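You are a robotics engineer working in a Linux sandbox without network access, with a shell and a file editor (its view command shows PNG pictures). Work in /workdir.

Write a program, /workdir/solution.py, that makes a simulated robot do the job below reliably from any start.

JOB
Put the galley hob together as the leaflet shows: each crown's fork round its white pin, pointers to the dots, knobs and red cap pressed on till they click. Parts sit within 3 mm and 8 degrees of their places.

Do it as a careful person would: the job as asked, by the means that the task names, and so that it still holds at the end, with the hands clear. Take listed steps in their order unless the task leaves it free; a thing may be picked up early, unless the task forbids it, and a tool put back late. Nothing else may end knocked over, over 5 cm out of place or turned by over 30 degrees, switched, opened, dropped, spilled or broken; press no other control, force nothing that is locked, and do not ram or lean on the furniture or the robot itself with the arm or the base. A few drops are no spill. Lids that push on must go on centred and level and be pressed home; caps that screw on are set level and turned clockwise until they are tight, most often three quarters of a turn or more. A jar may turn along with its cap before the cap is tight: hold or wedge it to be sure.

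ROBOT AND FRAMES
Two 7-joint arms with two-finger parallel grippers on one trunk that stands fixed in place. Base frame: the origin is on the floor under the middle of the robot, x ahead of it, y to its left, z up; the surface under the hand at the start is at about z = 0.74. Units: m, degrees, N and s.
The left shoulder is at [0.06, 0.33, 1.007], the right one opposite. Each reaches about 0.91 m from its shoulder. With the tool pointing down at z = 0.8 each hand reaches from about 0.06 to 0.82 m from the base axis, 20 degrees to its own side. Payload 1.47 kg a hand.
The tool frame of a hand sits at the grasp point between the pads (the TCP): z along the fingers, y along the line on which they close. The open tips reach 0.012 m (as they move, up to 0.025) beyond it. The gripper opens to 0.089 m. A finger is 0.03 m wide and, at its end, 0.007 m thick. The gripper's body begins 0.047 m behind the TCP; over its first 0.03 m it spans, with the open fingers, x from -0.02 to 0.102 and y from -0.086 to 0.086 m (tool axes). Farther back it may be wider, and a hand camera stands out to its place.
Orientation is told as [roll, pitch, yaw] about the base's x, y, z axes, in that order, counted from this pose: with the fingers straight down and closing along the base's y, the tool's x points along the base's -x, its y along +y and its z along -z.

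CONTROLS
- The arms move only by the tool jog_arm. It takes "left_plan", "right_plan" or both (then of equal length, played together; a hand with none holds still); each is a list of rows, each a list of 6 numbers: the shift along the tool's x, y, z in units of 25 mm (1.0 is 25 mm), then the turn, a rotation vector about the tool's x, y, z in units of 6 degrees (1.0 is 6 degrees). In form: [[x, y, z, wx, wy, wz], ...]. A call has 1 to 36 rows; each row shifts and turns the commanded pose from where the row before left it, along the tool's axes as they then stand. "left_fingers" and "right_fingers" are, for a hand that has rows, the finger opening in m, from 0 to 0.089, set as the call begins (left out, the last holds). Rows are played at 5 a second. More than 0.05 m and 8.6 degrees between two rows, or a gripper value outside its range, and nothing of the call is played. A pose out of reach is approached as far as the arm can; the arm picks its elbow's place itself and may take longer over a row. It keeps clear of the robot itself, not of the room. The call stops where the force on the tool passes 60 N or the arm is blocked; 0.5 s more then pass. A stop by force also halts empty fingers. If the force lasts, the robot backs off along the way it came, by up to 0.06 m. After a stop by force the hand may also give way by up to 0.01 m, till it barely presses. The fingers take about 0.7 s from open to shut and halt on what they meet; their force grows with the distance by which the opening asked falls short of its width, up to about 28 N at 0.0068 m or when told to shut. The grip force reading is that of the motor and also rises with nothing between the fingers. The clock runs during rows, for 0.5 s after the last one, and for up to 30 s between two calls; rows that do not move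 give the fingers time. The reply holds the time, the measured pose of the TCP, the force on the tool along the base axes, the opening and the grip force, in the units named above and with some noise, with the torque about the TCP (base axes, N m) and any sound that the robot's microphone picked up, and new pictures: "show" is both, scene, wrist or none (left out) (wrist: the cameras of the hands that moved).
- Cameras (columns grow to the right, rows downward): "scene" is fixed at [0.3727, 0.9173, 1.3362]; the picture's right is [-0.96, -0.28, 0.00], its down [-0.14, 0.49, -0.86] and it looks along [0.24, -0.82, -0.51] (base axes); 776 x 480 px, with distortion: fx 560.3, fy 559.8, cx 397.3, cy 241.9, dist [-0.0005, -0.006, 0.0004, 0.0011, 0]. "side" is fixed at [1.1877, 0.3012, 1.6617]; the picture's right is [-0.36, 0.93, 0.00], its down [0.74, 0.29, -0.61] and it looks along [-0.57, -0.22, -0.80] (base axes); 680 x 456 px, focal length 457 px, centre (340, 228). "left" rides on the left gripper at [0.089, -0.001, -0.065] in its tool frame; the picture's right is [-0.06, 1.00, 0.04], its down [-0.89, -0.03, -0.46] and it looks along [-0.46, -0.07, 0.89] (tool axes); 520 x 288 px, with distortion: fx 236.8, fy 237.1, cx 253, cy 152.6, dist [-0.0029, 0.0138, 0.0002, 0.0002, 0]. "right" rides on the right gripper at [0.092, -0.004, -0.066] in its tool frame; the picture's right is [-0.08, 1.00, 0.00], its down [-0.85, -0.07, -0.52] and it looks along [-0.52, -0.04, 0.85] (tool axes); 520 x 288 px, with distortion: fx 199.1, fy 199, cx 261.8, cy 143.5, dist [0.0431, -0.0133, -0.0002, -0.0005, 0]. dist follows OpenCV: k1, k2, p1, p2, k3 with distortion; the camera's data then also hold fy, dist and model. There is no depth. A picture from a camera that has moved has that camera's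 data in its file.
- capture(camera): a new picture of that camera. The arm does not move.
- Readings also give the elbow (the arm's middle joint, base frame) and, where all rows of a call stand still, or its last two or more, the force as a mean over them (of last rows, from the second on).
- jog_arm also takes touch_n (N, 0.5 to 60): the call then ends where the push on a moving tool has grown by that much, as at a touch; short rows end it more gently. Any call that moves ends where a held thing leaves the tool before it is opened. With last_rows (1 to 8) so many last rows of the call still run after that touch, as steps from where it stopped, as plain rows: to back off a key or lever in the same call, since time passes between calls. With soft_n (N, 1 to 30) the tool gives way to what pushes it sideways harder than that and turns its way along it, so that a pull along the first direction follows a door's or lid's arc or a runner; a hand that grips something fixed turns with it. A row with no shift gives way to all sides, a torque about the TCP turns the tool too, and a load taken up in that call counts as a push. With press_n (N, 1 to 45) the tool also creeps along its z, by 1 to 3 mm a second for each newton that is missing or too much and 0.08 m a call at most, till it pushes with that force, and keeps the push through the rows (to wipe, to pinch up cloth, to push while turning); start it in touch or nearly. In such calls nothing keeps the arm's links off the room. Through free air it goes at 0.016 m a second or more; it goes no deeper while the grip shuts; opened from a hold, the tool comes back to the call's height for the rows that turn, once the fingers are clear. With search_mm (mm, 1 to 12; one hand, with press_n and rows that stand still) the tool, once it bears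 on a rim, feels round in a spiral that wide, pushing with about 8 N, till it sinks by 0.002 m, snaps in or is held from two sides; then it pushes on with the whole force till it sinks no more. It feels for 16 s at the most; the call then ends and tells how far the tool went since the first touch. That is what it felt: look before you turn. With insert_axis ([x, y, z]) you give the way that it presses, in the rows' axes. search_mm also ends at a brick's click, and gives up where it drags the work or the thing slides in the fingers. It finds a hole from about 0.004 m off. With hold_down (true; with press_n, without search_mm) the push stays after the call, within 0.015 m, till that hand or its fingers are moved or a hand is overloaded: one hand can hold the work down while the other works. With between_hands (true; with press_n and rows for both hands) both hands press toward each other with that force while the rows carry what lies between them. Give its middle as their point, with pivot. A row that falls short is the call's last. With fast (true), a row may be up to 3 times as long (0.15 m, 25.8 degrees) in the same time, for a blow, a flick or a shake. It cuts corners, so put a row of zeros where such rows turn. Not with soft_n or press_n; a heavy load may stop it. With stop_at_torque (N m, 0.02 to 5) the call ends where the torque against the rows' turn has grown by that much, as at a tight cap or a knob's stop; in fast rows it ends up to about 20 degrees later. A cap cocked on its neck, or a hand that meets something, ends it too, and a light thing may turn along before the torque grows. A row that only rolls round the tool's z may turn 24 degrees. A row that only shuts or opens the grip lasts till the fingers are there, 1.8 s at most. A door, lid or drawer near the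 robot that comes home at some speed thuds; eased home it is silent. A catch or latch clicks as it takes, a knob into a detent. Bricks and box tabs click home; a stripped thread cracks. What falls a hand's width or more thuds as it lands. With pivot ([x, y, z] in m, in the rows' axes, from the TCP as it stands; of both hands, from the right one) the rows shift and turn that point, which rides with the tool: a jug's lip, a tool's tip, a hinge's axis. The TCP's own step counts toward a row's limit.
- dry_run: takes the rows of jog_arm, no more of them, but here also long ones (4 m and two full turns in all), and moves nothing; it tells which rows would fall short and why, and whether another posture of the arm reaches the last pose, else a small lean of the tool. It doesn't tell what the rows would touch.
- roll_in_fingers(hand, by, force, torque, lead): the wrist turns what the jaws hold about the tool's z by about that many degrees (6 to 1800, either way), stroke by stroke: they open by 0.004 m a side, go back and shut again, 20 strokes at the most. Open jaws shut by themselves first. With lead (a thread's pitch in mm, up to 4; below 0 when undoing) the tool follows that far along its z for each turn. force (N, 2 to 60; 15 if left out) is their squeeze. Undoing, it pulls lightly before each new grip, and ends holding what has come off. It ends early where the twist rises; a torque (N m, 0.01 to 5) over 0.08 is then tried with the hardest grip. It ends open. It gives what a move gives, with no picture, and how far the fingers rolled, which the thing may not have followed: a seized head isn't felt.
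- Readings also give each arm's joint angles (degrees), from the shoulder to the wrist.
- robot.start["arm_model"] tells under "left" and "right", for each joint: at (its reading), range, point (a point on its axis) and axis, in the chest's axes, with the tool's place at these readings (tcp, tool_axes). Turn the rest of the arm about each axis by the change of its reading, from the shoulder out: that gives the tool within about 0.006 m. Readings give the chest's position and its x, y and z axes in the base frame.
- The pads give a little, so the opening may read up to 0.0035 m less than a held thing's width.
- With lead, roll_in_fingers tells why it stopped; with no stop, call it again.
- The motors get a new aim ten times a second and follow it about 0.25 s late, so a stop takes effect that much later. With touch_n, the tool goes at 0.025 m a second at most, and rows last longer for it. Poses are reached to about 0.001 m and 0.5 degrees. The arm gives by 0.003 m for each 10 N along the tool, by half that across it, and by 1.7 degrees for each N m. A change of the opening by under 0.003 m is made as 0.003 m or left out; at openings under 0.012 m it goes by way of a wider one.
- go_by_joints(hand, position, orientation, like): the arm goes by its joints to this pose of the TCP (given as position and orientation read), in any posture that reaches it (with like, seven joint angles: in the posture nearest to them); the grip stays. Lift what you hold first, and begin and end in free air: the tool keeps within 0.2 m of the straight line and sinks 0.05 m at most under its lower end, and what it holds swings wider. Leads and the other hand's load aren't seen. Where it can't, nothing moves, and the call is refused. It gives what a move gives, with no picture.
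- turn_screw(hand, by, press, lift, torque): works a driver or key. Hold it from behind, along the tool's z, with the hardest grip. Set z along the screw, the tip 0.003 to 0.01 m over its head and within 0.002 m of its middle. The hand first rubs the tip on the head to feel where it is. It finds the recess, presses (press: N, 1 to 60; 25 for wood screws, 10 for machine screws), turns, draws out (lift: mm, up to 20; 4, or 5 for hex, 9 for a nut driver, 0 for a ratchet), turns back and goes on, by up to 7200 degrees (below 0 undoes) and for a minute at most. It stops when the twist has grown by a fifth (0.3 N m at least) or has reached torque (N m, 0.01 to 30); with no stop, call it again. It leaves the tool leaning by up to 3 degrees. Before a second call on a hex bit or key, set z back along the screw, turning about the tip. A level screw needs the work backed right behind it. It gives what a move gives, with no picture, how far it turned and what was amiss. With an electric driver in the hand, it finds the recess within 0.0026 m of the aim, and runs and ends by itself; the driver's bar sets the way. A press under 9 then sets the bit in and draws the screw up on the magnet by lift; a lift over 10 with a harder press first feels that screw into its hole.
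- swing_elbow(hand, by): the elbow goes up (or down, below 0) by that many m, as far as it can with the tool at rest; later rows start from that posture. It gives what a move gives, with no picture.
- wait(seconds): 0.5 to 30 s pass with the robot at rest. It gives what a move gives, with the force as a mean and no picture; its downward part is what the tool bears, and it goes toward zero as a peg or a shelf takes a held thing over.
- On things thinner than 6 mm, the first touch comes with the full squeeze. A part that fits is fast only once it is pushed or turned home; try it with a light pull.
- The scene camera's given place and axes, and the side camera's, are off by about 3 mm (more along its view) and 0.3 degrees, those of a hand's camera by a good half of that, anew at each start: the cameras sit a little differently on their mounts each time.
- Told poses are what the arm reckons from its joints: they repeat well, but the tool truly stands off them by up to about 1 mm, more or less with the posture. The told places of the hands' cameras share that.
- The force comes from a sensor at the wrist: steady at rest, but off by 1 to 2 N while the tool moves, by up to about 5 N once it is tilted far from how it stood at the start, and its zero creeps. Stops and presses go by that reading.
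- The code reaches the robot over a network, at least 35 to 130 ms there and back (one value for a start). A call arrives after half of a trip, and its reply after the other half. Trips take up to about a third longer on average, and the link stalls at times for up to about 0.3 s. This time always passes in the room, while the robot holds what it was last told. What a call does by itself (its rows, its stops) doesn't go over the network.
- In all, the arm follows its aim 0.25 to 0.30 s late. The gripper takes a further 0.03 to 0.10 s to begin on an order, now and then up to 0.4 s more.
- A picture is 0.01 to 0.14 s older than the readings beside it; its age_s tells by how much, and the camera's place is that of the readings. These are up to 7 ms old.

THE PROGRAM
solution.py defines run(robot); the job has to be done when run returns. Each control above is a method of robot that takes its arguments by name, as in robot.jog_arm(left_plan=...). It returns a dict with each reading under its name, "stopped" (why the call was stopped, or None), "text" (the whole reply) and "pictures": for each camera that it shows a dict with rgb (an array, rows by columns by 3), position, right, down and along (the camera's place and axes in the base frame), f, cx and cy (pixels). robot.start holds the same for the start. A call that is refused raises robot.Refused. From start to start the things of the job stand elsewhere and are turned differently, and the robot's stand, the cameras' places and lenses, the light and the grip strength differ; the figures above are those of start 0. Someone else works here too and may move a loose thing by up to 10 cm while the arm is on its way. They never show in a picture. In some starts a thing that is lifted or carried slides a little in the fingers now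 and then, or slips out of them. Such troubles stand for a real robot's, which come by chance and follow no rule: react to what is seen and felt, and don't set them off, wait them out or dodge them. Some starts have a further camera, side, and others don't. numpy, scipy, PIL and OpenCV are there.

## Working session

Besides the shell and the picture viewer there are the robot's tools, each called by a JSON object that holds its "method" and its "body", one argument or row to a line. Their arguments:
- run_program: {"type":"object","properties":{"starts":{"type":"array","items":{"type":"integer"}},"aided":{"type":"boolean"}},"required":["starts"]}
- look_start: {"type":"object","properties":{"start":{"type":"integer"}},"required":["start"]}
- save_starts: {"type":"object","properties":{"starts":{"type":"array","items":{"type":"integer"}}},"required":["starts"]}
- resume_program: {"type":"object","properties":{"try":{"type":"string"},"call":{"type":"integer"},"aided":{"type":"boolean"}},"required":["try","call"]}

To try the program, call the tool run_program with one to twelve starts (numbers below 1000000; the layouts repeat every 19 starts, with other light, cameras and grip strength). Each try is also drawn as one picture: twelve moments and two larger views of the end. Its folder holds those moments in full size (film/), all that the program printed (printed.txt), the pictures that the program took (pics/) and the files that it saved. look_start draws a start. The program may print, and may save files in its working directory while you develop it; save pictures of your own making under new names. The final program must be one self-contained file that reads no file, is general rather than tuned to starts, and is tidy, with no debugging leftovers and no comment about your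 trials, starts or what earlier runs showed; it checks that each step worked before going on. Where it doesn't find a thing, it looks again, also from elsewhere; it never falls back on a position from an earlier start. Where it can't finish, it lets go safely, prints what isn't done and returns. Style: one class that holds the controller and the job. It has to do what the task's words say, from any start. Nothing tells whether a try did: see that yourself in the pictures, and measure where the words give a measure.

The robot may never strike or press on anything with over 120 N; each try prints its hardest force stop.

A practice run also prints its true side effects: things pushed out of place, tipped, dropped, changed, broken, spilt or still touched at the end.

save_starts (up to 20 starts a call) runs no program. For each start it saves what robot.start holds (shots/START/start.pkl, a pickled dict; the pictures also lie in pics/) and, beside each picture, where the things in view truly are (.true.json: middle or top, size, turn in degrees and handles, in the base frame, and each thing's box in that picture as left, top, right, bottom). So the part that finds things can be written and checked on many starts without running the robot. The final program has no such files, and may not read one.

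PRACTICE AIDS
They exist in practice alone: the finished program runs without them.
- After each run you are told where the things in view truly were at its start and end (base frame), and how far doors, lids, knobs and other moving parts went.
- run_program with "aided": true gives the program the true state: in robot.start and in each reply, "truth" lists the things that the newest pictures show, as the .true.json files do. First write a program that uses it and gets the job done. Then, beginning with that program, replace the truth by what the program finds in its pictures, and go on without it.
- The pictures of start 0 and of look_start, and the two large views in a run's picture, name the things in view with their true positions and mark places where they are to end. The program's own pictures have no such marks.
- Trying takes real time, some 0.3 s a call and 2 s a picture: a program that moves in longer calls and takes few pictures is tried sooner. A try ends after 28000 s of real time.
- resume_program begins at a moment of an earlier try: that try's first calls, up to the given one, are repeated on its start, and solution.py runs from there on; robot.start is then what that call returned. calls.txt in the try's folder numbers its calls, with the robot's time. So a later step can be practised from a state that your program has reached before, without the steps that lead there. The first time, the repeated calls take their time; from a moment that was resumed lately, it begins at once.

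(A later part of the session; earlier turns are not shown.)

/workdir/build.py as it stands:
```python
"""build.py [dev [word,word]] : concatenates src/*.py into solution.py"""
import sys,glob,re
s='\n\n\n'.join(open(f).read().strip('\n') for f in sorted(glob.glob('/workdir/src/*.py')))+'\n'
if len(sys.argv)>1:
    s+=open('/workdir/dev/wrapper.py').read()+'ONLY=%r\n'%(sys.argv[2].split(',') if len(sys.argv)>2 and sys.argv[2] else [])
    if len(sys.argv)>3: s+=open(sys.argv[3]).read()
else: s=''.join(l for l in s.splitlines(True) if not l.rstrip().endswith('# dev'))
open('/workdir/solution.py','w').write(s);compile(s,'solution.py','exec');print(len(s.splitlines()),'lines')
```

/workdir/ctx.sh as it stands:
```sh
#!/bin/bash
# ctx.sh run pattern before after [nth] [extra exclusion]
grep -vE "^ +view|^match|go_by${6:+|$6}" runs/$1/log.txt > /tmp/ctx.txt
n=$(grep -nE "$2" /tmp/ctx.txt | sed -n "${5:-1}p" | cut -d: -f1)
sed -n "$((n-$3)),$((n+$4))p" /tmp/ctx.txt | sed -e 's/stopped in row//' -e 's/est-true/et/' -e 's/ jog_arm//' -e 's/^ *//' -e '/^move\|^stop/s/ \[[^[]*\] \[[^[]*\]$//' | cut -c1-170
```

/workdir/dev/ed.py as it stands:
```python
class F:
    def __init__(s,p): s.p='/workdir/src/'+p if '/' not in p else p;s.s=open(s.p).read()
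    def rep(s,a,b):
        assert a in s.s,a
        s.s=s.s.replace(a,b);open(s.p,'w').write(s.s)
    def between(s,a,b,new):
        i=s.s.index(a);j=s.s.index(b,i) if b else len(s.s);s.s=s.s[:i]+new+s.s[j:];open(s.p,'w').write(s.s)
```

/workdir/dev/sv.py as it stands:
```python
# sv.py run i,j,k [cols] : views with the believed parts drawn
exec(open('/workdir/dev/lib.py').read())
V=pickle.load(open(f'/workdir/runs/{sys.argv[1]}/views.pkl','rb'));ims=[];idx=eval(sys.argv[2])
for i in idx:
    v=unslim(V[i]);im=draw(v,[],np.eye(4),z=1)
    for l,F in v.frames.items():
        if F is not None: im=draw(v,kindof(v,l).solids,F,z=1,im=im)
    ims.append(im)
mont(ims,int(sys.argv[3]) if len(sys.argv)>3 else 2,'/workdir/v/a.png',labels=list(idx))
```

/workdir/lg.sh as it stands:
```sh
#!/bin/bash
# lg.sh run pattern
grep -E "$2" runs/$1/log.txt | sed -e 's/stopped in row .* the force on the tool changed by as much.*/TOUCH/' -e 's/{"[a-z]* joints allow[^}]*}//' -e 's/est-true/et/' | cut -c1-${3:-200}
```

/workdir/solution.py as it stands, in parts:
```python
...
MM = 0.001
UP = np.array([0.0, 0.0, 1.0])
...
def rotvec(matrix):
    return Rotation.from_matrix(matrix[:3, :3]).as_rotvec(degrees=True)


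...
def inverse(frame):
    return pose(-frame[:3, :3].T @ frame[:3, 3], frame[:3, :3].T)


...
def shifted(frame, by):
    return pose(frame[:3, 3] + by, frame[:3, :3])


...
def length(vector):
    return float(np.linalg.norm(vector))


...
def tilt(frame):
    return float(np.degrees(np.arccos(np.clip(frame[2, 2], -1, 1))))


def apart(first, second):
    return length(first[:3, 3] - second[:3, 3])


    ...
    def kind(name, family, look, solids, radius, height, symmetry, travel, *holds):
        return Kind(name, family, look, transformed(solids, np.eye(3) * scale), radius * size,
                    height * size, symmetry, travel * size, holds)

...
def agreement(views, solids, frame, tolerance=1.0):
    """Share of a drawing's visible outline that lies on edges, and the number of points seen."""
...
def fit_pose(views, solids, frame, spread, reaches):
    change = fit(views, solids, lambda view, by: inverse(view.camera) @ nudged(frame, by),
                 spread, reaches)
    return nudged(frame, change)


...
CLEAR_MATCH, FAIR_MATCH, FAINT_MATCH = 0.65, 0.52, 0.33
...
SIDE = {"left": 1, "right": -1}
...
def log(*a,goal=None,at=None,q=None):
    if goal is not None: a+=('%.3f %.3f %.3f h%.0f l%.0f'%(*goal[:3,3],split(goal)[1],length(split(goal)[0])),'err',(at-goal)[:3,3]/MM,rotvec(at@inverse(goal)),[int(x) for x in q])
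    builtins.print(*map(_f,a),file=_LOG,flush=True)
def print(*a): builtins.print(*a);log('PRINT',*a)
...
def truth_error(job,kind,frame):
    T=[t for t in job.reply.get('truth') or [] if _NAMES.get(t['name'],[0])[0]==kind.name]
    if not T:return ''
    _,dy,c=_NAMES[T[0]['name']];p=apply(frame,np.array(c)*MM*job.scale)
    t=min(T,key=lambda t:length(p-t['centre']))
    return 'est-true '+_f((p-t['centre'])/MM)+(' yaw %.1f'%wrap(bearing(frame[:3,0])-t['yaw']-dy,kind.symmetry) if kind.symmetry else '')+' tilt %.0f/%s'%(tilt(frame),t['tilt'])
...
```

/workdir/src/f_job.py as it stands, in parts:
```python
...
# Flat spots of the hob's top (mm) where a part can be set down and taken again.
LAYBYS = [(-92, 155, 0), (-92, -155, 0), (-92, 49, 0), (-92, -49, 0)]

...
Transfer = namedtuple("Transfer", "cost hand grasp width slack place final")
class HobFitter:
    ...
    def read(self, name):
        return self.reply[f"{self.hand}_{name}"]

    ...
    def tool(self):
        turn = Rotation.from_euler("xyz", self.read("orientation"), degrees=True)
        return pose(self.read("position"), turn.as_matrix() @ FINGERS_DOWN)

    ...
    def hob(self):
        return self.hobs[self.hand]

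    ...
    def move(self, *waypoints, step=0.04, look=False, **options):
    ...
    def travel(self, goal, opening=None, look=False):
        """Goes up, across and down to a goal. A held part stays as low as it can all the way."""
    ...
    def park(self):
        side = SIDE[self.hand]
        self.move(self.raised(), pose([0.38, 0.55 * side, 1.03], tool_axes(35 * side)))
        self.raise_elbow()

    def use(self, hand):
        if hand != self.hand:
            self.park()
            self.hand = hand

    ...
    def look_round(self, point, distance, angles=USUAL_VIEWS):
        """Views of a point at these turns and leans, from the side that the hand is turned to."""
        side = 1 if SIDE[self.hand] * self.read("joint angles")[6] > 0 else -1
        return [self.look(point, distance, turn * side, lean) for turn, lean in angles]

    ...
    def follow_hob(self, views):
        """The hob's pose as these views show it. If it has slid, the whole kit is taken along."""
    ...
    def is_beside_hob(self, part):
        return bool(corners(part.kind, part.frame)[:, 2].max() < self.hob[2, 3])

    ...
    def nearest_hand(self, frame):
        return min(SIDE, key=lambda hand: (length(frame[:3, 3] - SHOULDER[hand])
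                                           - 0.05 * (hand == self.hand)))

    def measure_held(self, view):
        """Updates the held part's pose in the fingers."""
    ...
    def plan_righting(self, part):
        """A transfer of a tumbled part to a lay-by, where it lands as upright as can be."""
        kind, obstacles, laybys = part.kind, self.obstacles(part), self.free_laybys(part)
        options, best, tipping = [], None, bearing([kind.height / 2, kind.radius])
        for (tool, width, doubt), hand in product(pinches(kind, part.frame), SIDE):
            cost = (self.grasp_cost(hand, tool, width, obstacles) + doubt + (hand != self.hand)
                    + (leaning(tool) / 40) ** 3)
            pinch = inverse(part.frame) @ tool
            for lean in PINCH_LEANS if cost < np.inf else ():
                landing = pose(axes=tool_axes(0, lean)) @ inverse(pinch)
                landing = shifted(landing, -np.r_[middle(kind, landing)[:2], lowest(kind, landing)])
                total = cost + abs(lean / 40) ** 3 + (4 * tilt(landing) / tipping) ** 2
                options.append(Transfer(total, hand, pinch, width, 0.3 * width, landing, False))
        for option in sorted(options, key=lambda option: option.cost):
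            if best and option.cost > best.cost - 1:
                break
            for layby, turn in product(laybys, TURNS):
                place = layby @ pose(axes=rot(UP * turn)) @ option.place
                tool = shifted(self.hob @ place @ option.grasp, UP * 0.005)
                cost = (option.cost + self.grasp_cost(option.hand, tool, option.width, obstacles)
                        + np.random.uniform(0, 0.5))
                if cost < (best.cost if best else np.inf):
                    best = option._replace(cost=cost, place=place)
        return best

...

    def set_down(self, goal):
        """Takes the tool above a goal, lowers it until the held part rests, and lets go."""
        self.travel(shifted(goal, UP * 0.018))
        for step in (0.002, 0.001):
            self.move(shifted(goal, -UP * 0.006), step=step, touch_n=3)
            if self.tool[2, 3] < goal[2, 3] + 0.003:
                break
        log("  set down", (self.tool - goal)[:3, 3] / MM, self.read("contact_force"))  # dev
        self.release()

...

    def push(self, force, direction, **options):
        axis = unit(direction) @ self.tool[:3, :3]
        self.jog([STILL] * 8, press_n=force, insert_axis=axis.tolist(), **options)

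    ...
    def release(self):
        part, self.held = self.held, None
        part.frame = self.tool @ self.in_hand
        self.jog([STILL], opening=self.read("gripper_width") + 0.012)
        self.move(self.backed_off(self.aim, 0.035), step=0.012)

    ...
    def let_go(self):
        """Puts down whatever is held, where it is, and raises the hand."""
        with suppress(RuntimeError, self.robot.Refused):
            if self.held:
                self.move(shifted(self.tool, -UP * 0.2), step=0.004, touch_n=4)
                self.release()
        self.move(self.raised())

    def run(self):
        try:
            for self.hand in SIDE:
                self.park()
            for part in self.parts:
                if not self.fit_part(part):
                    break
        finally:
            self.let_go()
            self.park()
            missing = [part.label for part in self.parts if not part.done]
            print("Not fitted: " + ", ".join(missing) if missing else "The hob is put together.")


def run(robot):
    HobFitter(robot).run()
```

{"method": "run_program", "body": {
  "starts": [33,11,0,3,5],
  "aided": true
}}

```text
start 33: the program ran to its end; ended at 1468 s after 463 calls; force stops 0; side effects: hob small crown on the floor; picture: runs/014_start33/film.png
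truly, at the start (base frame, m): large burner crown middle [0.608, 0.032, 0.767], turned -103.0 degrees; large burner cap middle [0.677, -0.151, 0.757], turned -122.0 degrees; pan support middle [0.758, -0.004, 0.78], turned 100.0 degrees; small burner crown middle [0.442, 0.348, 0.762], turned -20.0 degrees; small burner cap middle [0.541, 0.629, 0.763], turned 7.0 degrees; pan support middle [0.692, 0.654, 0.777], turned -10.0 degrees; control knob middle [0.487, 0.141, 0.766], turned 162.0 degrees; control knob middle [0.495, 0.67, 0.767], turned -10.0 degrees; igniter cap middle [0.589, -0.151, 0.758], turned -177.0 degrees; light bulb box middle [0.464, 0.851, 0.808], turned -54.0 degrees
truly, at the end (base frame, m): 
large crown: it slipped out of the fingers
small crown: it slipped out of the fingers
small crown: it was not found
small crown: it was not found
large cap: it has been moved
large cap: it slipped out of the fingers
small cap: it slipped out of the fingers
small cap: it slipped out of the fingers
left pan support: it slipped out of the fingers
right pan support: it slipped out of the fingers
left knob: it slipped out of the fingers
right knob: it slipped out of the fingers
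red cap: it slipped out of the fingers
Not fitted: small crown, small cap
calls 463 views 249 clock 1467.8 real 1322 cpu 175

start 11: the program ran to its end; ended at 1221 s after 375 calls; force stops 0; side effects: none; picture: runs/014_start11/film.png
truly, at the start (base frame, m): large burner crown middle [0.645, -0.247, 0.752], turned -107.0 degrees; large burner cap middle [0.656, -0.354, 0.748], turned 3.0 degrees; pan support middle [0.78, -0.311, 0.764], turned 95.0 degrees; small burner crown middle [0.511, 0.085, 0.746], turned -43.0 degrees; small burner cap middle [0.584, 0.404, 0.748], turned 173.0 degrees; pan support middle [0.797, 0.334, 0.764], turned 122.0 degrees; control knob middle [0.556, -0.441, 0.747], turned 179.0 degrees; control knob middle [0.553, 0.302, 0.752], turned -127.0 degrees; igniter cap middle [0.554, -0.26, 0.749], turned 86.0 degrees; hob pan middle [0.704, 0.009, 0.773], turned -87.0 degrees; hob kit board middle [0.692, 0.008, 0.738], turned -87.0 degrees
truly, at the end (base frame, m): large burner crown middle [0.726, 0.106, 0.794], turned -89.0 degrees; large burner cap middle [0.731, 0.107, 0.806], turned -29.0 degrees; pan support middle [0.741, -0.084, 0.805], turned 93.0 degrees; small burner crown middle [0.737, -0.085, 0.794], turned -87.0 degrees; small burner cap middle [0.742, -0.085, 0.806], turned 35.0 degrees; pan support middle [0.731, 0.106, 0.805], turned 93.0 degrees; control knob middle [0.613, -0.092, 0.796], turned -87.0 degrees; control knob middle [0.602, 0.098, 0.796], turned -87.0 degrees; igniter cap middle [0.607, 0.003, 0.792], turned 53.0 degrees; light bulb box middle [0.688, -0.551, 0.794], turned 58.0 degrees
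large crown: it slipped out of the fingers
large crown: it has been moved
small crown: it slipped out of the fingers
large cap: it slipped out of the fingers
small cap: it slipped out of the fingers
left pan support: it slipped out of the fingers
right pan support: it slipped out of the fingers
left knob: it slipped out of the fingers
right knob: it slipped out of the fingers
red cap: it slipped out of the fingers
The hob is put together.
calls 375 views 181 clock 1221.2 real 1152 cpu 137

start 0: the program ran to its end; ended at 1323 s after 393 calls; force stops 0; side effects: none; picture: runs/014_start0/film.png
truly, at the start (base frame, m): large burner crown middle [0.604, -0.418, 0.753], turned 31.0 degrees; large burner cap middle [0.59, -0.337, 0.753], turned -5.0 degrees; pan support middle [0.738, -0.289, 0.769], turned 172.0 degrees; small burner crown middle [0.644, 0.298, 0.757], turned -75.0 degrees; small burner cap middle [0.776, 0.455, 0.753], turned 145.0 degrees; pan support middle [0.791, 0.326, 0.769], turned 74.0 degrees; control knob middle [0.465, -0.304, 0.752], turned -154.0 degrees; control knob middle [0.581, 0.45, 0.757], turned -163.0 degrees; igniter cap middle [0.516, -0.114, 0.754], turned 1.0 degrees; hob pan middle [0.694, 0.029, 0.778], turned -95.0 degrees; hob kit board middle [0.682, 0.03, 0.743], turned -95.0 degrees; light bulb box middle [0.782, -0.568, 0.799], turned 54.0 degrees
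truly, at the end (base frame, m): large burner crown middle [0.728, 0.122, 0.799], turned -95.0 degrees; large burner cap middle [0.734, 0.122, 0.811], turned 9.0 degrees; pan support middle [0.714, -0.068, 0.81], turned 175.0 degrees; small burner crown middle [0.71, -0.067, 0.799], turned -97.0 degrees; small burner cap middle [0.716, -0.067, 0.811], turned 94.0 degrees; pan support middle [0.733, 0.122, 0.81], turned 85.0 degrees; control knob middle [0.586, -0.055, 0.801], turned -100.0 degrees; control knob middle [0.605, 0.134, 0.801], turned -95.0 degrees; igniter cap middle [0.595, 0.04, 0.797], turned 90.0 degrees
large crown: it slipped out of the fingers
small crown: it slipped out of the fingers
large cap: it slipped out of the fingers
small cap: it slipped out of the fingers
left pan support: it slipped out of the fingers
right pan support: it slipped out of the fingers
right pan support: it has been moved
left knob: it slipped out of the fingers
right knob: it slipped out of the fingers
red cap: it slipped out of the fingers
The hob is put together.
calls 393 views 205 clock 1323.1 real 1256 cpu 146

start 3: the program ran to its end; ended at 1311 s after 408 calls; force stops 0; side effects: none; picture: runs/014_start3/film.png
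truly, at the start (base frame, m): large burner crown middle [0.573, -0.372, 0.761], turned -117.0 degrees; large burner cap middle [0.565, -0.483, 0.757], turned -7.0 degrees; pan support middle [0.724, -0.439, 0.772], turned 173.0 degrees; small burner crown middle [0.636, 0.146, 0.761], turned -77.0 degrees; small burner cap middle [0.625, 0.3, 0.757], turned 114.0 degrees; pan support middle [0.811, 0.218, 0.772], turned -13.0 degrees; control knob middle [0.466, -0.346, 0.759], turned 60.0 degrees; control knob middle [0.58, 0.205, 0.761], turned -137.0 degrees; igniter cap middle [0.476, -0.42, 0.757], turned -116.0 degrees; light bulb box middle [0.614, -0.688, 0.803], turned 100.0 degrees; hob pan middle [0.679, -0.122, 0.781], turned -97.0 degrees; hob kit board middle [0.667, -0.121, 0.747], turned -97.0 degrees
truly, at the end (base frame, m): large burner crown middle [0.717, -0.034, 0.801], turned -97.0 degrees; large burner cap middle [0.722, -0.035, 0.813], turned 92.0 degrees; pan support middle [0.699, -0.216, 0.812], turned 173.0 degrees; small burner crown middle [0.693, -0.216, 0.801], turned -97.0 degrees; small burner cap middle [0.698, -0.217, 0.813], turned 176.0 degrees; pan support middle [0.722, -0.034, 0.812], turned -7.0 degrees; control knob middle [0.576, -0.201, 0.803], turned -97.0 degrees; control knob middle [0.598, -0.02, 0.803], turned -97.0 degrees; igniter cap middle [0.587, -0.11, 0.8], turned 84.0 degrees; light bulb box middle [0.614, -0.688, 0.803], turned 100.0 degrees
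large crown: it slipped out of the fingers
small crown: it slipped out of the fingers
large cap: it slipped out of the fingers
small cap: it slipped out of the fingers
left pan support: it slipped out of the fingers
right pan support: it slipped out of the fingers
left knob: it slipped out of the fingers
right knob: it slipped out of the fingers
red cap: it slipped out of the fingers
The hob is put together.
calls 408 views 197 clock 1310.6 real 1267 cpu 147

start 5: the program ran to its end; ended at 1175 s after 360 calls; force stops 0; side effects: none; picture: runs/014_start5/film.png
truly, at the start (base frame, m): large burner crown middle [0.615, -0.339, 0.757], turned -112.0 degrees; large burner cap middle [0.611, -0.504, 0.753], turned -13.0 degrees; pan support middle [0.754, -0.399, 0.77], turned 91.0 degrees; small burner crown middle [0.518, 0.07, 0.751], turned 41.0 degrees; small burner cap middle [0.588, 0.304, 0.753], turned -123.0 degrees; pan support middle [0.779, 0.2, 0.77], turned 85.0 degrees; control knob middle [0.517, -0.323, 0.758], turned -119.0 degrees; control knob middle [0.576, 0.204, 0.758], turned -132.0 degrees; igniter cap middle [0.495, -0.518, 0.748], turned 176.0 degrees; wood stain tin middle [0.727, -0.653, 0.798], turned -138.0 degrees; hob pan middle [0.699, -0.097, 0.78], turned -92.0 degrees; hob kit board middle [0.687, -0.096, 0.742], turned -92.0 degrees
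truly, at the end (base frame, m): large burner crown middle [0.731, 0.003, 0.802], turned -92.0 degrees; large burner cap middle [0.737, 0.003, 0.815], turned 155.0 degrees; pan support middle [0.728, -0.199, 0.814], turned 88.0 degrees; small burner crown middle [0.723, -0.199, 0.802], turned -92.0 degrees; small burner cap middle [0.729, -0.199, 0.815], turned -110.0 degrees; pan support middle [0.737, 0.003, 0.814], turned 88.0 degrees; control knob middle [0.591, -0.194, 0.804], turned -92.0 degrees; control knob middle [0.599, 0.009, 0.804], turned -93.0 degrees; igniter cap middle [0.595, -0.092, 0.8], turned 46.0 degrees; wood stain tin middle [0.727, -0.653, 0.798], turned -138.0 degrees
large crown: it slipped out of the fingers
small crown: it slipped out of the fingers
large cap: it slipped out of the fingers
small cap: it slipped out of the fingers
left pan support: it slipped out of the fingers
right pan support: it slipped out of the fingers
left knob: it slipped out of the fingers
right knob: it slipped out of the fingers
red cap: it slipped out of the fingers
The hob is put together.
calls 360 views 179 clock 1175.3 real 1118 cpu 135
```

```bash
cd /workdir && for s in 33 11 0 3 5; do echo == $s; ./lg.sh 014_start$s "measured" 150 | grep -vE "tilt [0-3]/0$" | awk '!s[$2 $3 $NF]++' ; done; ./lg.sh 014_start33 "DROP small crown|plan small crown|plan red|set down" 170; ./lg.sh 014_start0 "SEATED.*knob"
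```

```text
== 33
  measured small crown left <0.4505 0.3561 0.7548 b-96.9 t41.4> 0.68 et [0.39 0.70 -0.18] yaw 13.1 tilt 41/43
  measured small crown left <0.4508 0.3558 0.7552 b-96.6 t41.8> 0.63 et [0.55 0.51 0.22] yaw 13.4 tilt 42/43
  measured small crown left <0.4389 0.4686 0.7772 b-85.8 t84.7> 0.24 
  measured small crown left <0.4716 0.1986 0.7754 b-80.8 t85.2> 0.21 
  measured large cap right <0.6766 -0.1511 0.7485 b165.3 t0.8> 0.82 
  measured large cap right <0.6525 -0.2284 0.7486 b-48.0 t0.0> 0.90 
  measured large cap right <0.6223 -0.0948 0.7544 b46.6 t0.0> 0.81 
  measured large cap left <0.6229 -0.0951 0.7549 b154.6 t1.4> 0.78 
  measured large cap left <0.6751 0.3903 0.8158 b99.8 t0.0> 0.75 
  measured small cap left <0.5410 0.6293 0.7549 b109.4 t0.0> 0.82 
  measured small cap left <0.5640 0.5527 0.7551 b61.7 t2.3> 0.86 
  measured small cap left <0.5719 0.5209 0.7551 b64.0 t1.8> 0.78 
  measured small cap left <0.6995 0.1915 0.8044 b173.5 t3.8> 0.70 
  measured small cap left <0.6994 0.1916 0.8045 b159.6 t2.7> 0.74 
  measured small cap left <0.6994 0.1913 0.8046 b158.8 t3.5> 0.73 
  measured small cap left <0.6991 0.1913 0.8040 b150.9 t2.6> 0.76 
  measured left pan support left <0.6918 0.6531 0.7522 b79.5 t2.3> 0.92 
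  measured left pan support left <0.6855 0.5407 0.7771 b85.9 t16.9> 0.89 
  measured left pan support left <0.6856 0.5406 0.7773 b85.9 t16.9> 0.86 
  measured left pan support left <0.6743 0.3902 0.7980 b97.0 t0.1> 0.77 
  measured right pan support left <0.7586 -0.0035 0.7547 b9.9 t0.0> 0.92 
  measured right pan support left <0.6993 0.1921 0.7979 b6.9 t0.2> 0.79 
  measured left knob left <0.4949 0.6704 0.7551 b79.9 t0.0> 0.91 
  measured left knob left <0.5141 0.5407 0.7549 b48.0 t0.0> 0.92 
  measured left knob left <0.5399 0.3746 0.8012 b7.7 t0.0> 0.82 
  measured right knob left <0.4911 0.1419 0.7542 b-104.8 t19.3> 0.87 
  measured right knob left <0.4910 0.1418 0.7542 b-105.4 t18.5> 0.85 
  measured right knob left <0.5545 0.1721 0.8066 b-6.2 t31.1> 0.76 
  measured right knob left <0.5545 0.1721 0.8065 b-6.8 t30.3> 0.75 
  measured right knob left <0.5643 0.1750 0.8013 b8.1 t0.0> 0.84 
  measured red cap left <0.5892 -0.1420 0.7589 b93.4 t90.7> 0.87 
  measured red cap left <0.5892 -0.1421 0.7589 b93.4 t91.1> 0.88 
  measured red cap right <0.5890 -0.1421 0.7582 b-86.5 t89.8> 0.82 
  measured red cap right <0.5889 -0.1421 0.7583 b93.8 t90.5> 0.81 
  measured red cap right <0.5975 -0.3533 0.7583 b128.5 t89.3> 0.80 
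  measured red cap right <0.5874 -0.3406 0.7583 b128.2 t91.1> 0.83 
  measured red cap left <0.5851 0.1134 0.7984 b-81.3 t1.1> 0.93 
  measured red cap left <0.5524 0.2751 0.8014 b-126.2 t0.6> 0.92 
== 11
  measured left pan support left <0.7474 0.1802 0.7705 b15.6 t20.7> 0.85 et [-0.44 0.39 0.36] yaw -1.4 tilt 21/21
  measured right pan support right <0.7630 -0.1764 0.7620 b5.8 t17.2> 0.82 et [-0.36 -0.29 0.29] yaw -0.2 tilt 17/17
  measured right knob right <0.5614 -0.4237 0.7399 b-84.5 t16.0> 0.85 et [0.76 0.15 0.16] yaw -1.5 tilt 16/17
== 0
  measured large crown right <0.6019 -0.4108 0.7421 b-56.0 t16.7> 0.73 et [0.64 -0.41 -1.43] yaw 3.0 tilt 17/17
  measured large crown right <0.6335 -0.3486 0.7735 b43.3 t163.7> 0.64 et [-0.64 1.75 -1.12] yaw -158.7 tilt 164/163
  measured large crown right <0.6335 -0.3487 0.7737 b25.5 t163.0> 0.66 et [0.11 0.33 -1.26] yaw -176.5 tilt 163/163
  measured large crown right <0.5930 -0.1127 0.7918 b-110.8 t0.0> 0.02 et [-5.96 70.2 46.0] yaw 171.2 tilt 0/180
  measured large crown right <0.5988 -0.1828 0.7673 b-102.2 t177.8> 0.81 et [0.24 -0.13 -0.82] yaw 179.8 tilt 178/180
  measured large crown right <0.5983 -0.1829 0.7674 b-102.1 t179.1> 0.80 et [0.01 -0.10 -0.85] yaw 179.9 tilt 179/180
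  measured right pan support right <0.7308 -0.1660 0.7658 b83.3 t16.8> 0.81 et [-0.01 0.29 -0.85] yaw 0.3 tilt 17/17
== 3
  measured large crown right <0.6032 -0.3608 0.7719 b-169.2 t179.5> 0.83 et [0.11 0.13 0.11] yaw 179.8 tilt 179/180
  measured large crown right <0.6032 -0.3609 0.7719 b-169.2 t179.8> 0.85 et [0.10 0.10 0.17] yaw 179.8 tilt 180/180
  measured large crown right <0.5906 -0.2777 0.8192 b-18.7 t171.3> 0.66 et [0.03 -0.52 7.81] yaw 0.3 tilt 171/0
  measured right pan support right <0.7122 -0.3331 0.7705 b80.0 t17.1> 0.88 et [-0.02 -0.61 -0.08] yaw -0.0 tilt 17/17
  measured right knob right <0.4688 -0.3469 0.7488 b148.0 t16.5> 0.90 et [-0.34 -0.58 0.55] yaw -2.0 tilt 16/17
  measured right knob right <0.5982 0.0320 0.8058 b99.1 t89.7> 0.71 et [0.28 -0.31 0.82] yaw -89.9 tilt 90/90
== 5
  measured large crown right <0.6109 -0.0102 0.7893 b-125.1 t0.0> 0.69 et [0.53 0.07 0.18] yaw -1.1 tilt 0/4
  measured left pan support left <0.7679 0.1558 0.7685 b85.1 t17.1> 0.86 et [-0.48 0.04 1.28] yaw 0.1 tilt 17/17
  measured right pan support right <0.7357 -0.2627 0.7798 b87.9 t18.6> 0.76 et [0.33 0.39 0.36] yaw -0.1 tilt 19/19
  measured right knob right <0.5119 -0.3198 0.7441 b-2.0 t14.8> 0.88 et [0.73 0.29 0.15] yaw 1.0 tilt 15/14
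  measured red cap right <0.5306 -0.3428 0.7550 b142.8 t90.6> 0.82 et [0.16 0.18 -0.11] tilt 91/90
  measured red cap right <0.5304 -0.3428 0.7551 b143.3 t91.9> 0.87 et [0.05 0.21 -0.23] tilt 92/90
  plan small crown left <0.0000 0.0000 0.0340 b150.0 t180.0> True <0.0334 -0.1005 0.0011 b180.0 t0.0> 1.59
  plan small crown left <0.0013 0.0096 0.0245 b98.3 t138.2> False <-0.0908 0.0501 0.0025 b-149.8 t14.6> 3.62
DROP small crown <-0.1781 0.0871 0.0136 b-110.3 t39.4>
  plan red cap left <0.0008 0.0008 0.0312 b-135.0 t164.0> True <-0.1029 0.0000 0.0031 b45.0 t0.0> 1.77
  plan red cap right <-0.0187 0.0017 0.0105 b-109.5 t97.8> False <-0.0961 -0.1528 0.0061 b-29.4 t40.1> 21.8
  plan red cap right <-0.0207 0.0036 0.0142 b-159.1 t132.2> False <-0.0977 -0.1631 0.0052 b105.5 t33.5> 21.7
  plan red cap right <-0.0190 0.0051 0.0177 b-89.0 t89.5> False <-0.0960 -0.1529 0.0060 b-29.8 t39.4> 21.7
  plan red cap right <-0.0192 0.0042 0.0177 b92.6 t88.9> False <-0.0970 -0.1630 0.0047 b105.4 t30.0> 27.4
  set down [0.80 -0.35 4.39] [0.50 -0.20 0.60]
  plan red cap left <0.0000 0.0000 0.0301 b135.0 t180.0> True <-0.1029 0.0000 0.0031 b180.0 t0.0> 0.47
  plan red cap left <0.0000 0.0000 0.0301 b0.0 t180.0> True <-0.1029 0.0000 0.0031 b-90.0 t0.0> 0.42
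  SEATED? left knob [-0.21 -0.17 -0.37] 0.08 1.46
  SEATED? right knob [-0.32 -0.04 0.71] 0.13 -4.75
  SEATED? right knob [-0.06 -0.03 -0.42] 0.13 -4.35
```

```bash
cd /workdir && ./ctx.sh 014_start0 "SEATED. right knob" 30 1 1 "move|call"; grep -h "SEATED.*knob" runs/01[1234]_*/log.txt | awk '{print $NF}' | sort -n | sed -n '1,6p;$p' | tr '\n' ' '; grep -h "SEATED.*crown" runs/01[1234]_*/log.txt | awk '{print $NF}' | sort -n | tr '\n' ' '
```

```text
joint et [0.01 0.59 0.15] yaw -0.8 tilt 1/0
gripped -0.16 [-0.20 0.30 0.70]
DROP left knob <-0.1314 0.2843 -0.0212 b-41.5 t0.4>
PRINT left knob: it slipped out of the fingers
measured left knob left <0.5860 0.3229 0.7460 b-47.0 t0.0> 0.87 et [-0.02 -0.15 0.66] yaw -0.0 tilt 0/0
plan left knob left <0.0000 0.0000 0.0346 b0.0 t180.0> True <-0.0976 0.0953 0.0029 b0.0 t0.0> 0.00
last look [-0.04 0.21 -0.17] 0.88 150
joint et [-0.07 -0.01 0.50] yaw -0.2 tilt 1/0
gripped -0.16 [-0.30 0.70 -0.10]
in hand 0.85 0.85 [-0.03 0.54 -0.12 0.04 0.12 0.15]
held et [0.43 -0.07 0.03] yaw -0.7 tilt 0/0
hob [-0.23 -0.19 -0.34] 0.05 0.91 0.86 hob-true [-0.50 0.01] -0.4
entry et [0.29 -0.07 -0.17] yaw -0.7 tilt 0/0
stop [0.20 0.20 0.20] 0.605 0.134 0.816 h-5 l0 err [0.40 0.10 9.26]
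touched [0.40 0.10 1.26] [0.20 0.20 0.20] et [-0.61 -0.87 -1.63] yaw -0.4 tilt 0/0
pressed 12 False [0.00 -0.30 -0.30] [-0.90 1.00 12.9] [-0.28 0.10 -1.00]
pressed 26 True [-0.80 0.00 -1.40] [-1.00 0.40 28.0] [-0.32 0.15 -1.00]
measured left knob left <0.6046 0.1342 0.7898 b-4.1 t0.0> 0.82 et [0.64 0.23 0.43] yaw 0.9 tilt 0/0
hob [0.36 0.16 0.07] -0.06 0.80 0.75 hob-true [-0.14 0.18] -0.5
SEATED? left knob [-0.21 -0.17 -0.37] 0.08 1.46
plan right knob right <0.0000 0.0000 0.0346 b0.0 t180.0> True <-0.0976 -0.0953 0.0029 b0.0 t0.0> 1.14
measured right knob right <0.4657 -0.3038 0.7394 b-65.2 t0.0> 0.78 et [0.73 0.17 -0.89] yaw -1.2 tilt 0/0
plan right knob right <0.0000 0.0000 0.0346 b180.0 t180.0> True <-0.0976 -0.0953 0.0029 b0.0 t0.0> 0.86
last look [-0.05 -0.08 0.02] 0.73 119
joint et [0.68 0.17 -0.85] yaw -1.1 tilt 1/0
gripped -0.16 [0.20 -0.30 0.50]
DROP right knob <-0.0980 -0.0946 0.0331 b-0.0 t0.4>
PRINT right knob: it slipped out of the fingers
measured right knob right <0.5858 -0.0551 0.7896 b-10.2 t0.0> 0.85 et [-0.17 -0.14 -0.78] yaw -0.2 tilt 0/0
hob [-0.10 0.08 -0.07] 0.02 0.92 0.87 hob-true [-0.72 0.50] -0.4
SEATED? right knob [-0.32 -0.04 0.71] 0.13 -4.75
stop [0.00 -0.20 0.80] 0.586 -0.055 0.831 h0 l0 err [0.04 0.38 6.56]
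-13.8 -4.75 -4.35 -2.86 -2.55 -2.50 2.03 -2.99 -1.77 -1.52 -1.43 -1.27 -1.00 -0.71 -0.56 -0.51 -0.47 -0.46 -0.41 -0.39 -0.37 -0.33 -0.30 -0.29 -0.22 -0.19 -0.18 -0.16 -0.02 0.00 0.01 0.09 0.11 0.13 0.14 0.15 0.16 0.22 0.24 0.26 0.26 0.27 0.28 0.29 0.33 0.41 0.55 0.62 0.72 0.75 0.76 0.81 1.13 1.29 2.87 2.90 
```

```bash
cd /workdir && ./ctx.sh 014_start0 "tilt 163/163" 0 22 1 | cut -c1-150; for s in 33 11 0 3 5; do ./lg.sh 014_start$s "set down|searched"; done
```

```text
measured large crown right <0.6335 -0.3487 0.7737 b25.5 t163.0> 0.66 et [0.11 0.33 -1.26] yaw -176.5 tilt 163/163
plan large crown right <0.0035 -0.0020 -0.0028 b-173.4 t26.2> False <-0.0846 -0.1627 0.0342 b82.7 t75.1> 31.6
move 0.637 -0.346 0.816 h-165 l10 err [-0.15 0.29 0.22]
last look [0.01 0.06 0.19] 0.76 143
joint et [0.13 0.37 -1.04] yaw -176.5 tilt 163/163
move 0.637 -0.346 0.776 h-165 l10 err [0.23 0.03 0.59]
gripped -0.78 [0.10 -0.30 -0.10]
move 0.625 -0.342 0.797 h-165 l10 err [0.08 0.42 0.20]
move 0.598 -0.127 0.834 h115 l80 err [-0.39 -0.10 0.83]
call 61 226.2 {'touch_n': 3}  13 (right hand): TOUCH 
stop [1.50 -2.30 -0.10] 0.598 -0.127 0.810 h115 l80 err [0.01 -0.50 6.03]
set down [0.01 -0.50 0.03] [1.50 -2.30 -0.10]
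move 0.598 -0.127 0.851 h115 l80 err [-0.87 -0.29 -0.30]
plan large crown right <0.0000 0.0000 0.0320 b-165.0 t180.0> False <-0.0894 -0.1507 0.0000 b150.0 t0.0> 4.00
move 0.598 -0.127 0.863 h115 l80 err [-0.60 -0.02 -0.50]
move 0.602 -0.104 0.921 h97 l0 err [0.39 -0.00 0.04]
move 0.564 -0.137 0.915 h22 l25 err [-0.14 0.23 0.18]
move 0.586 -0.126 0.921 h-53 l0 err [0.02 0.35 -0.06]
measured large crown right <0.5930 -0.1127 0.7918 b-110.8 t0.0> 0.02 et [-5.96 70.2 46.0] yaw 171.2 tilt 0/180
move 0.627 -0.201 0.956 h-54 l0 err [-0.29 0.05 0.28]
move 0.565 -0.156 0.967 h21 l30 err [-0.41 -0.21 0.16]
move 0.604 -0.044 0.956 h96 l0 err [-0.31 0.03 -0.12]
move 0.610 -0.176 0.851 h90 l0 err [-0.04 -0.19 0.39]
  set down [0.80 -0.35 4.39] [0.50 -0.20 0.60]
  set down [0.12 0.11 -0.20] [0.30 -0.20 0.00]
  set down [0.46 0.35 -0.69] [-0.20 -0.30 0.60]
  set down [0.01 -0.50 0.03] [1.50 -2.30 -0.10]
  set down [0.12 0.74 0.31] [2.00 -1.60 -0.20]
  set down [-0.20 -0.34 -0.56] [0.40 -0.60 0.70]
  searched [-2.13 0.54 -1.14] [8.80 1.30 0.40] et [1.53 -0.91 0.65] yaw 1.7 tilt 0/1
  searched [-2.87 1.18 0.95] [0.30 -0.80 -3.50] et [2.23 0.20 -1.92] yaw -0.4 tilt 0/1
  set down [0.24 0.03 0.36] [0.30 0.20 0.20]
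  set down [0.69 0.14 0.05] [0.00 0.20 0.40]
  set down [0.78 0.34 18.8] [0.50 0.20 1.50]
  set down [0.33 -0.13 0.19] [0.20 -0.10 0.80]
  set down [0.06 0.60 2.36] [-0.70 0.20 1.20]
```

```bash
cd /workdir && ./ctx.sh 014_start5 "set down .0.78" 14 7 1 | cut -c1-150; echo; ./ctx.sh 014_start0 "searched" 10 3 1 "move"| cut -c1-150;  ./ctx.sh 014_start0 "searched" 10 3 2 "move"| cut -c1-150
```

```text
gripped -0.43 [-0.50 0.20 0.00]
in hand 0.73 0.73 [-0.50 0.18 0.34 0.09 -0.79 -0.36]
held et [-0.33 -0.10 0.21] yaw 0.3 tilt 1/1
hob [-0.31 -0.03 0.01] 0.02 0.89 0.84 hob-true [0.03 0.35] -0.3
entry et [0.07 0.56 0.31] yaw -0.2 tilt 0/2
call 151 523.2 {'touch_n': 3}  13 (left hand): TOUCH 
stop [-0.10 0.50 -1.10] 0.713 -0.066 0.813 h-35 l17 err [0.17 0.34 14.1]
touched [0.17 0.34 6.06] [-0.10 0.50 -1.10] et [-0.47 0.09 -6.35] yaw -0.3 tilt 0/2
call 152 540.9 {'press_n': 8, 'search_mm': 3}  {'the left tool went since the first touch': [-0.001, 0.0007, -0.0006]}
call 153 543.1 {'press_n': 1}  
searched [-2.13 0.54 -1.14] [8.80 1.30 0.40] et [1.53 -0.91 0.65] yaw 1.7 tilt 0/1
measured small crown left <0.7152 -0.0680 0.7869 b173.1 t0.0> 0.73 et [-0.13 0.60 -0.89] yaw 0.1 tilt 0/0
hob [-0.80 0.62 -0.28] -0.16 0.97 0.92 hob-true [0.22 -0.03] -0.4
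SEATED? small crown [0.58 0.24 -1.24] 0.07 -1.52
gripped 0.93 [0.20 -1.00 -0.10]
in hand 0.89 0.89 [0.29 0.28 -0.47 0.08 -0.03 0.09]
held et [-0.57 0.57 -0.15] yaw 0.6 tilt 0/0
hob [0.56 -0.29 -0.24] -0.06 0.91 0.86 hob-true [0.63 -0.04] -0.4
entry et [-0.43 0.29 0.06] yaw -0.3 tilt 0/0
call 288 980.0 {'touch_n': 3}  11 (right hand): TOUCH 
stop [0.10 -0.40 -3.60] 0.668 -0.064 0.836 h85 l0 err [0.13 -0.02 11.4]
touched [0.13 -0.02 3.45] [0.10 -0.40 -3.60] et [0.23 1.20 -3.92] yaw -0.4 tilt 0/0
call 289 992.1 {'press_n': 8, 'search_mm': 3}  8 (right hand): it sank and bears again, or is held from two sides {'the right tool went since the firs
call 290 994.3 {'press_n': 1}  
searched [-2.87 1.18 0.95] [0.30 -0.80 -3.50] et [2.23 0.20 -1.92] yaw -0.4 tilt 0/1
measured right pan support right <0.7138 -0.0676 0.7855 b84.6 t0.0> 0.81 et [-0.20 0.40 -1.14] yaw -0.4 tilt 0/0
hob [-1.38 0.49 -0.07] -0.02 0.80 0.75 hob-true [-0.75 0.45] -0.4
SEATED? right pan support [-0.97 -0.31 -0.37] 0.13 0.06sed: invalid option -- '1'
Usage: sed [OPTION]... {script-only-if-no-other-script} [input-file]...

  -n, --quiet, --silent
                 suppress automatic printing of pattern space
      --debug
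                 annotate program execution
  -e script, --expression=script
                 add the script to the commands to be executed
  -f script-file, --file=script-file
                 add the contents of script-file to the commands to be executed
  --follow-symlinks
                 follow symlinks when processing in place
  -i[SUFFIX], --in-place[=SUFFIX]
                 edit files in place (makes backup if SUFFIX supplied)
  -l N, --line-length=N
                 specify the desired line-wrap length for the 'l' command
  --posix
                 disable all GNU extensions.
  -E, -r, --regexp-extended
                 use extended regular expressions in the script
                 (for portability use POSIX -E).
  -s, --separate
                 consider files as separate rather than as a single,
                 continuous long stream.
      --sandbox
                 operate in sandbox mode (disable e/r/w commands).
  -u, --unbuffered
                 load minimal amounts of data from the input files and flush
                 the output buffers more often
  -z, --null-data
                 separate lines by NUL characters
      --help     display this help and exit
      --version  output version information and exit

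If no -e, --expression, -f, or --file option is given, then the first
non-option argument is taken as the sed script to interpret.  All
remaining arguments are names of input files; if no input files are
specified, then the standard input is read.

GNU sed home page: <https://www.gnu.org/software/sed/>.
General help using GNU software: <https://www.gnu.org/gethelp/>.
```

```bash
cd /workdir && sed -i 's/^sed -n/[ -n "$n" ] \&\& sed -n/' ctx.sh; ./ctx.sh 014_start3 "set down .0.78" 14 9 1 | cut -c1-150; grep -B12 -A12 "set down .0.78" runs/014_start3/log.txt | grep view | tr '\n' ' '
```

```text
measured right knob right <0.5286 -0.2849 0.7503 b-163.7 t0.0> 0.89 et [-0.39 0.09 0.48] yaw 0.3 tilt 0/0
plan right knob right <0.0000 0.0000 0.0260 b-165.0 t180.0> False <-0.0859 0.1448 0.0000 b180.0 t0.0> 6.63
move 0.529 -0.285 0.816 h31 l0 err [-0.41 -0.19 -0.01]
last look [-0.18 -0.41 0.00] 0.72 22
joint et [-0.33 0.08 0.53] yaw 0.5 tilt 0/0
move 0.529 -0.285 0.776 h32 l0 err [-0.28 -0.61 -0.36]
gripped -0.89 [-0.10 -4.40 2.40]
call 318 1038.1 {'touch_n': 7}  7 (right hand): TOUCH 
stop [0.60 -0.30 1.00] 0.513 -0.284 0.796 h31 l0 err [3.14 -2.01 -19.3]
move 0.610 0.031 0.833 h8 l0 err [0.88 0.64 0.85]
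call 320 1046.8 {'touch_n': 3}  3 (right hand): TOUCH 
stop [0.20 0.20 2.10] 0.610 0.031 0.809 h8 l0 err [0.88 0.34 24.8]
call 321 1048.1 {'touch_n': 3}  4 (right hand): TOUCH 
stop [0.50 0.20 1.50] 0.610 0.031 0.809 h8 l0 err [0.78 0.34 24.8]
set down [0.78 0.34 18.8] [0.50 0.20 1.50]
move 0.611 0.032 0.869 h8 l0 err [-0.10 -0.70 -0.40]
plan right knob right <0.0000 0.0000 0.0342 b0.0 t180.0> True <-0.0938 -0.0915 0.0028 b0.0 t0.0> 0.48
move 0.624 0.041 0.918 h-42 l0 err [-0.04 -0.04 -0.15]
move 0.564 0.032 0.907 h18 l30 err [0.11 -0.12 0.14]
move 0.598 0.030 0.918 h108 l0 err [-0.78 -0.10 0.15]
measured right knob right <0.5982 0.0320 0.8058 b99.1 t89.7> 0.71 et [0.28 -0.31 0.82] yaw -89.9 tilt 90/90
move 0.588 0.029 0.901 h153 l10 err [-0.22 0.14 0.30]
move 0.605 0.048 0.903 h33 l0 err [0.18 0.00 0.19]
move 0.627 0.016 0.901 h-87 l10 err [0.44 -0.37 0.60]
     view 160      view 161      view 162      view 163      view 164 
```

```bash
cd /workdir && python3 dev/sv.py 014_start3 160,161,162,163; ./ctx.sh 014_start3 "tilt 90/90" 0 14 1 "move|call" | cut -c1-150
```

```text
measured right knob right <0.5982 0.0320 0.8058 b99.1 t89.7> 0.71 et [0.28 -0.31 0.82] yaw -89.9 tilt 90/90
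measured right knob right <0.5981 0.0320 0.8058 b99.7 t89.7> 0.75 et [0.19 -0.20 0.84] yaw -89.3 tilt 90/90
plan right knob left <0.0154 0.0064 0.0163 b-122.1 t100.3> False <-0.0905 -0.0468 0.0058 b179.8 t20.5> 8.92
plan right knob left <0.0154 0.0064 0.0163 b-122.1 t100.3> False <-0.0905 -0.0468 0.0058 b179.8 t20.5> 7.94
measured right knob left <0.5980 0.0321 0.8052 b98.9 t90.0> 0.75 et [0.11 -0.14 0.17] yaw -90.1 tilt 90/90
measured right knob left <0.5980 0.0321 0.8053 b98.7 t90.0> 0.71 et [0.11 -0.24 0.26] yaw -90.3 tilt 90/90
plan right knob left <0.0152 0.0056 0.0162 b-121.3 t100.0> False <-0.0906 -0.0467 0.0059 b-178.2 t20.9> 8.05
last look [0.07 0.13 -0.12] 0.86 143
joint et [0.07 -0.09 0.05] yaw -90.7 tilt 90/90
gripped -0.53 [0.40 0.30 0.60]
stop [0.20 -0.10 0.80] 0.575 -0.162 0.810 h23 l60 err [0.33 -0.13 6.19]
set down [0.33 -0.13 0.19] [0.20 -0.10 0.80]
plan right knob right <0.0018 0.0000 0.0355 b0.0 t172.0> True <-0.0938 -0.0915 0.0028 b0.0 t0.0> 1.63
measured right knob right <0.5869 -0.1597 0.7890 b174.2 t0.0> 0.87 et [-0.08 0.30 0.18] yaw 0.2 tilt 0/0
plan right knob right <0.0000 0.0000 0.0342 b0.0 t180.0> True <-0.0938 -0.0915 0.0028 b0.0 t0.0> 0.93
```

View /workdir/v/a.png

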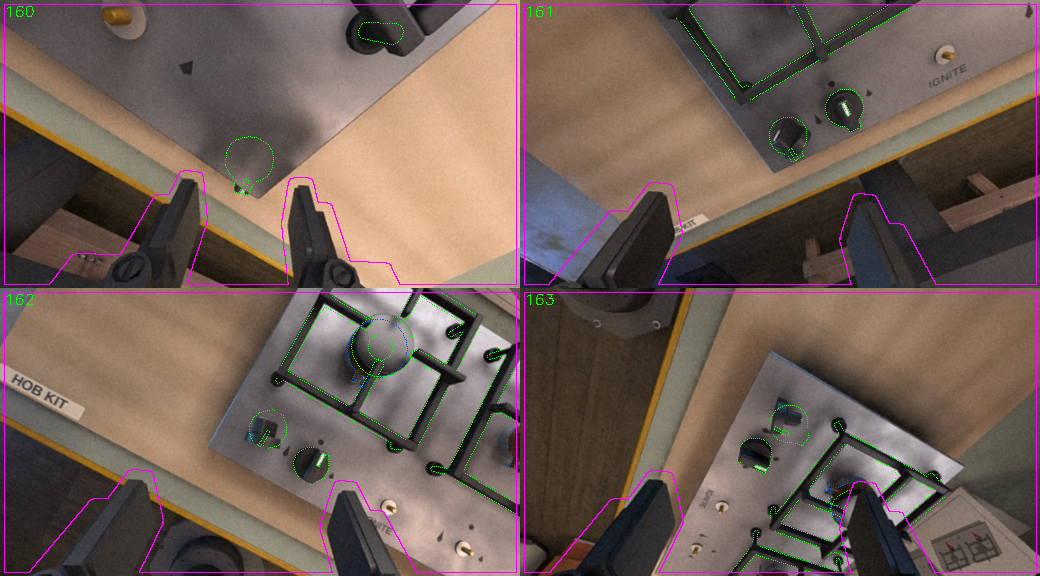

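```bash
cd /workdir && cat > /tmp/e.py <<'EOF'
exec(open('/workdir/dev/ed.py').read())
f=F('f_job.py')
f.rep("(-92, -49, 0)]","(-92, -49, 0), (10, 0, 0)]")
f.rep('''                total = cost + abs(lean / 40) ** 3 + (4 * tilt(landing) / tipping) ** 2
                options.append(Transfer(total, hand, pinch, width, 0.3 * width, landing, False))
''','''                fetching = tilt(landing) > 165 and self.is_beside_hob(part)
                outcome = 18 if fetching else (4 * tilt(landing) / tipping) ** 2
                options.append(Transfer(cost + abs(lean / 40) ** 3 + outcome, hand, pinch, width,
                                        0.3 * width, landing, False))
''')
f.rep('''"""A transfer of a tumbled part to a lay-by, where it lands as upright as can be."""''','''"""A transfer of a tumbled part to a lay-by, where it lands as upright as can be.

        A part that is upside down may first be fetched as it is: the hand has more room there.
        """''')
f.rep("+ np.random.uniform(0, 0.5))","+ 15 * length(layby[:3, 3]) + np.random.uniform(0, 0.5))")
f.between("    def set_down","    def push(",'''    def lower(self, goal, height):
        """Goes down from a height above a goal until the held part rests. True if it got there."""
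        waypoints = [shifted(goal, UP * height), shifted(goal, -UP * 0.008)]
        for first, force in enumerate((3, 5)):
            self.move(*waypoints[first:], step=0.001, touch_n=force)
            log("  touched", (self.tool - goal)[:3, 3] / MM, self.read("contact_force"), truth_error(self, self.held.kind, goal @ self.in_hand))  # dev
            if self.has_reached(goal):
                break
        return self.has_reached(goal)

    def has_reached(self, goal):
        return self.tool[2, 3] < goal[2, 3] + 0.003

    def set_down(self, goal):
        self.travel(shifted(goal, UP * 0.018))
        self.lower(goal, 0.018)
        self.release()

    def seat(self, part, place):
        """Carries the held part to its seat, measures it in the fingers and feels it in."""
        entry = part.kind.travel + 0.002
        hover = UP * (entry + 0.012)
        goal = self.hob @ place @ inverse(self.in_hand)
        self.travel(shifted(goal, hover), look=True)
        for attempt in range(6):
            view, expected = self.view(), goal
            self.measure_held(view)
            goal = self.follow_hob([view]) @ place @ inverse(self.in_hand)
            change = inverse(expected) @ goal
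            if attempt % 2 or length(change[:3, 3]) < 0.003 and length(rotvec(change)) < 3:
                self.move(shifted(goal, UP * entry), step=0.004, touch_n=6)
                if not self.lower(goal, entry):
                    self.push(8, -UP, search_mm=3)
                    self.push(1, -UP)
                    log("  searched", (self.tool - goal)[:3, 3] / MM, self.read("contact_force"), truth_error(self, part.kind, goal @ self.in_hand))  # dev
                if self.has_reached(goal):
                    return
                self.move(shifted(self.aim, UP * 0.012), step=0.006)
            self.move(shifted(goal, hover), step=0.008, look=True)
        raise RuntimeError("it did not go into its seat")

''')
f.between("    def run(self)","def run(robot)",'''    def inspect(self):
        """Looks the hob over once more, and reopens the steps whose parts have left their seats."""
        self.use(self.nearest_hand(self.hob))
        views = self.look_round(self.hob[:3, 3], 0.3)
        self.follow_hob(views)
        for part in self.parts:
            if part.kind.family != "crown":
                solids = part.kind.solids
                seen = fit_pose(views, solids, self.hob @ part.seat, [1] * 6, [2, 1.5])
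                score, count = agreement(views, solids, seen)
                log("  inspect", part.label, score, count, apart(seen, self.hob @ part.seat) / MM)  # dev
                part.done = score > FAINT_MATCH or count < 30

    def run(self):
        try:
            for self.hand in SIDE:
                self.park()
            if all(map(self.fit_part, self.parts)):
                with suppress(RuntimeError, self.robot.Refused):
                    self.inspect()
                all(map(self.fit_part, self.parts))
        finally:
            self.let_go()
            self.park()
            missing = [part.label for part in self.parts if not part.done]
            print("Not fitted: " + ", ".join(missing) if missing else "The hob is put together.")


''')
EOF
python3 /tmp/e.py; python3 build.py; awk 'length>100{print FILENAME": "FNR": "length}' solution.py; python3 dev/cases.py | head -1; python3 dev/t8.py "large crown:180,small cap:180" 8; python3 dev/t4.py "" "[0,11,13,14]"
```

```text
1519 lines
solution.py: 181: 101
solution.py: 183: 102
solution.py: 206: 102
solution.py: 900: 101
solution.py: 1068: 101
685
large crown:180 (0,-18) r70>49 t60,r*,l! | (-3,36) l0>0 t180,l79>49 t50,r*,l! | (-10,-16) l50>79 t50,l! | (-5,6) l70>50 t60,l*,l! | (-2,32) l0>10 t169,l79>50 t50,r*,r! | (8,12) l59>50 t70,r*,l! | (-3,-12) l70>49 t60,l! | (-11,-15) l79>50 t50,l! 13s
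small cap:180 (0,-18) r59>50 t70,r! | (-3,36) l0>0 t180,l70>50 t60,r! | (-10,-16) r80>40 t60,r! | (-4,-27) l0>0 t180,l59>50 t70,l! | (-2,32) l0>10 t169,r79>40 t59,r! | (-9,-35) r0>0 t180,r59>50 t70,r! | (-3,-12) l59>50 t70,l! | (-11,-15) l79>40 t60,l! 25s
0 r* 91/7/54 4.5 | l -14/16/40 3.1 | r* 40/0/56 3.9 | l 24/24/42 4.7 | l 74/0/49 1.6 | r 82/0/49 1.5 | l -73/0/11 0.3 | r -64/0/11 1.1 | r 1/0/18 0.0 5s
11 r* -32/0/54 3.7 | r 31/7/40 1.1 | r* 48/0/56 3.7 | l 82/32/42 4.2 | l -58/7/49 2.0 | r 95/0/49 1.8 | l -37/0/11 0.3 | r 89/7/11 1.8 | r 86/0/18 0.0 6s
13 l -38/7/52 1.0 | l -105/7/39 1.7 | r* 80/0/54 4.1 | l -89/16/40 2.2 | l 84/0/48 1.3 | r 97/0/48 2.0 | l -43/0/11 0.3 | l 51/0/11 0.0 | r 80/0/17 1.6 4s
14 l -42/7/57 1.8 | l 41/0/42 0.3 | r* 103/7/59 4.3 | l 7/0/44 0.3 | l -100/0/52 1.5 | l -80/16/52 3.5 | l 80/0/12 2.2 | l -108/0/12 0.0 | l 101/7/19 2.4 4s
```

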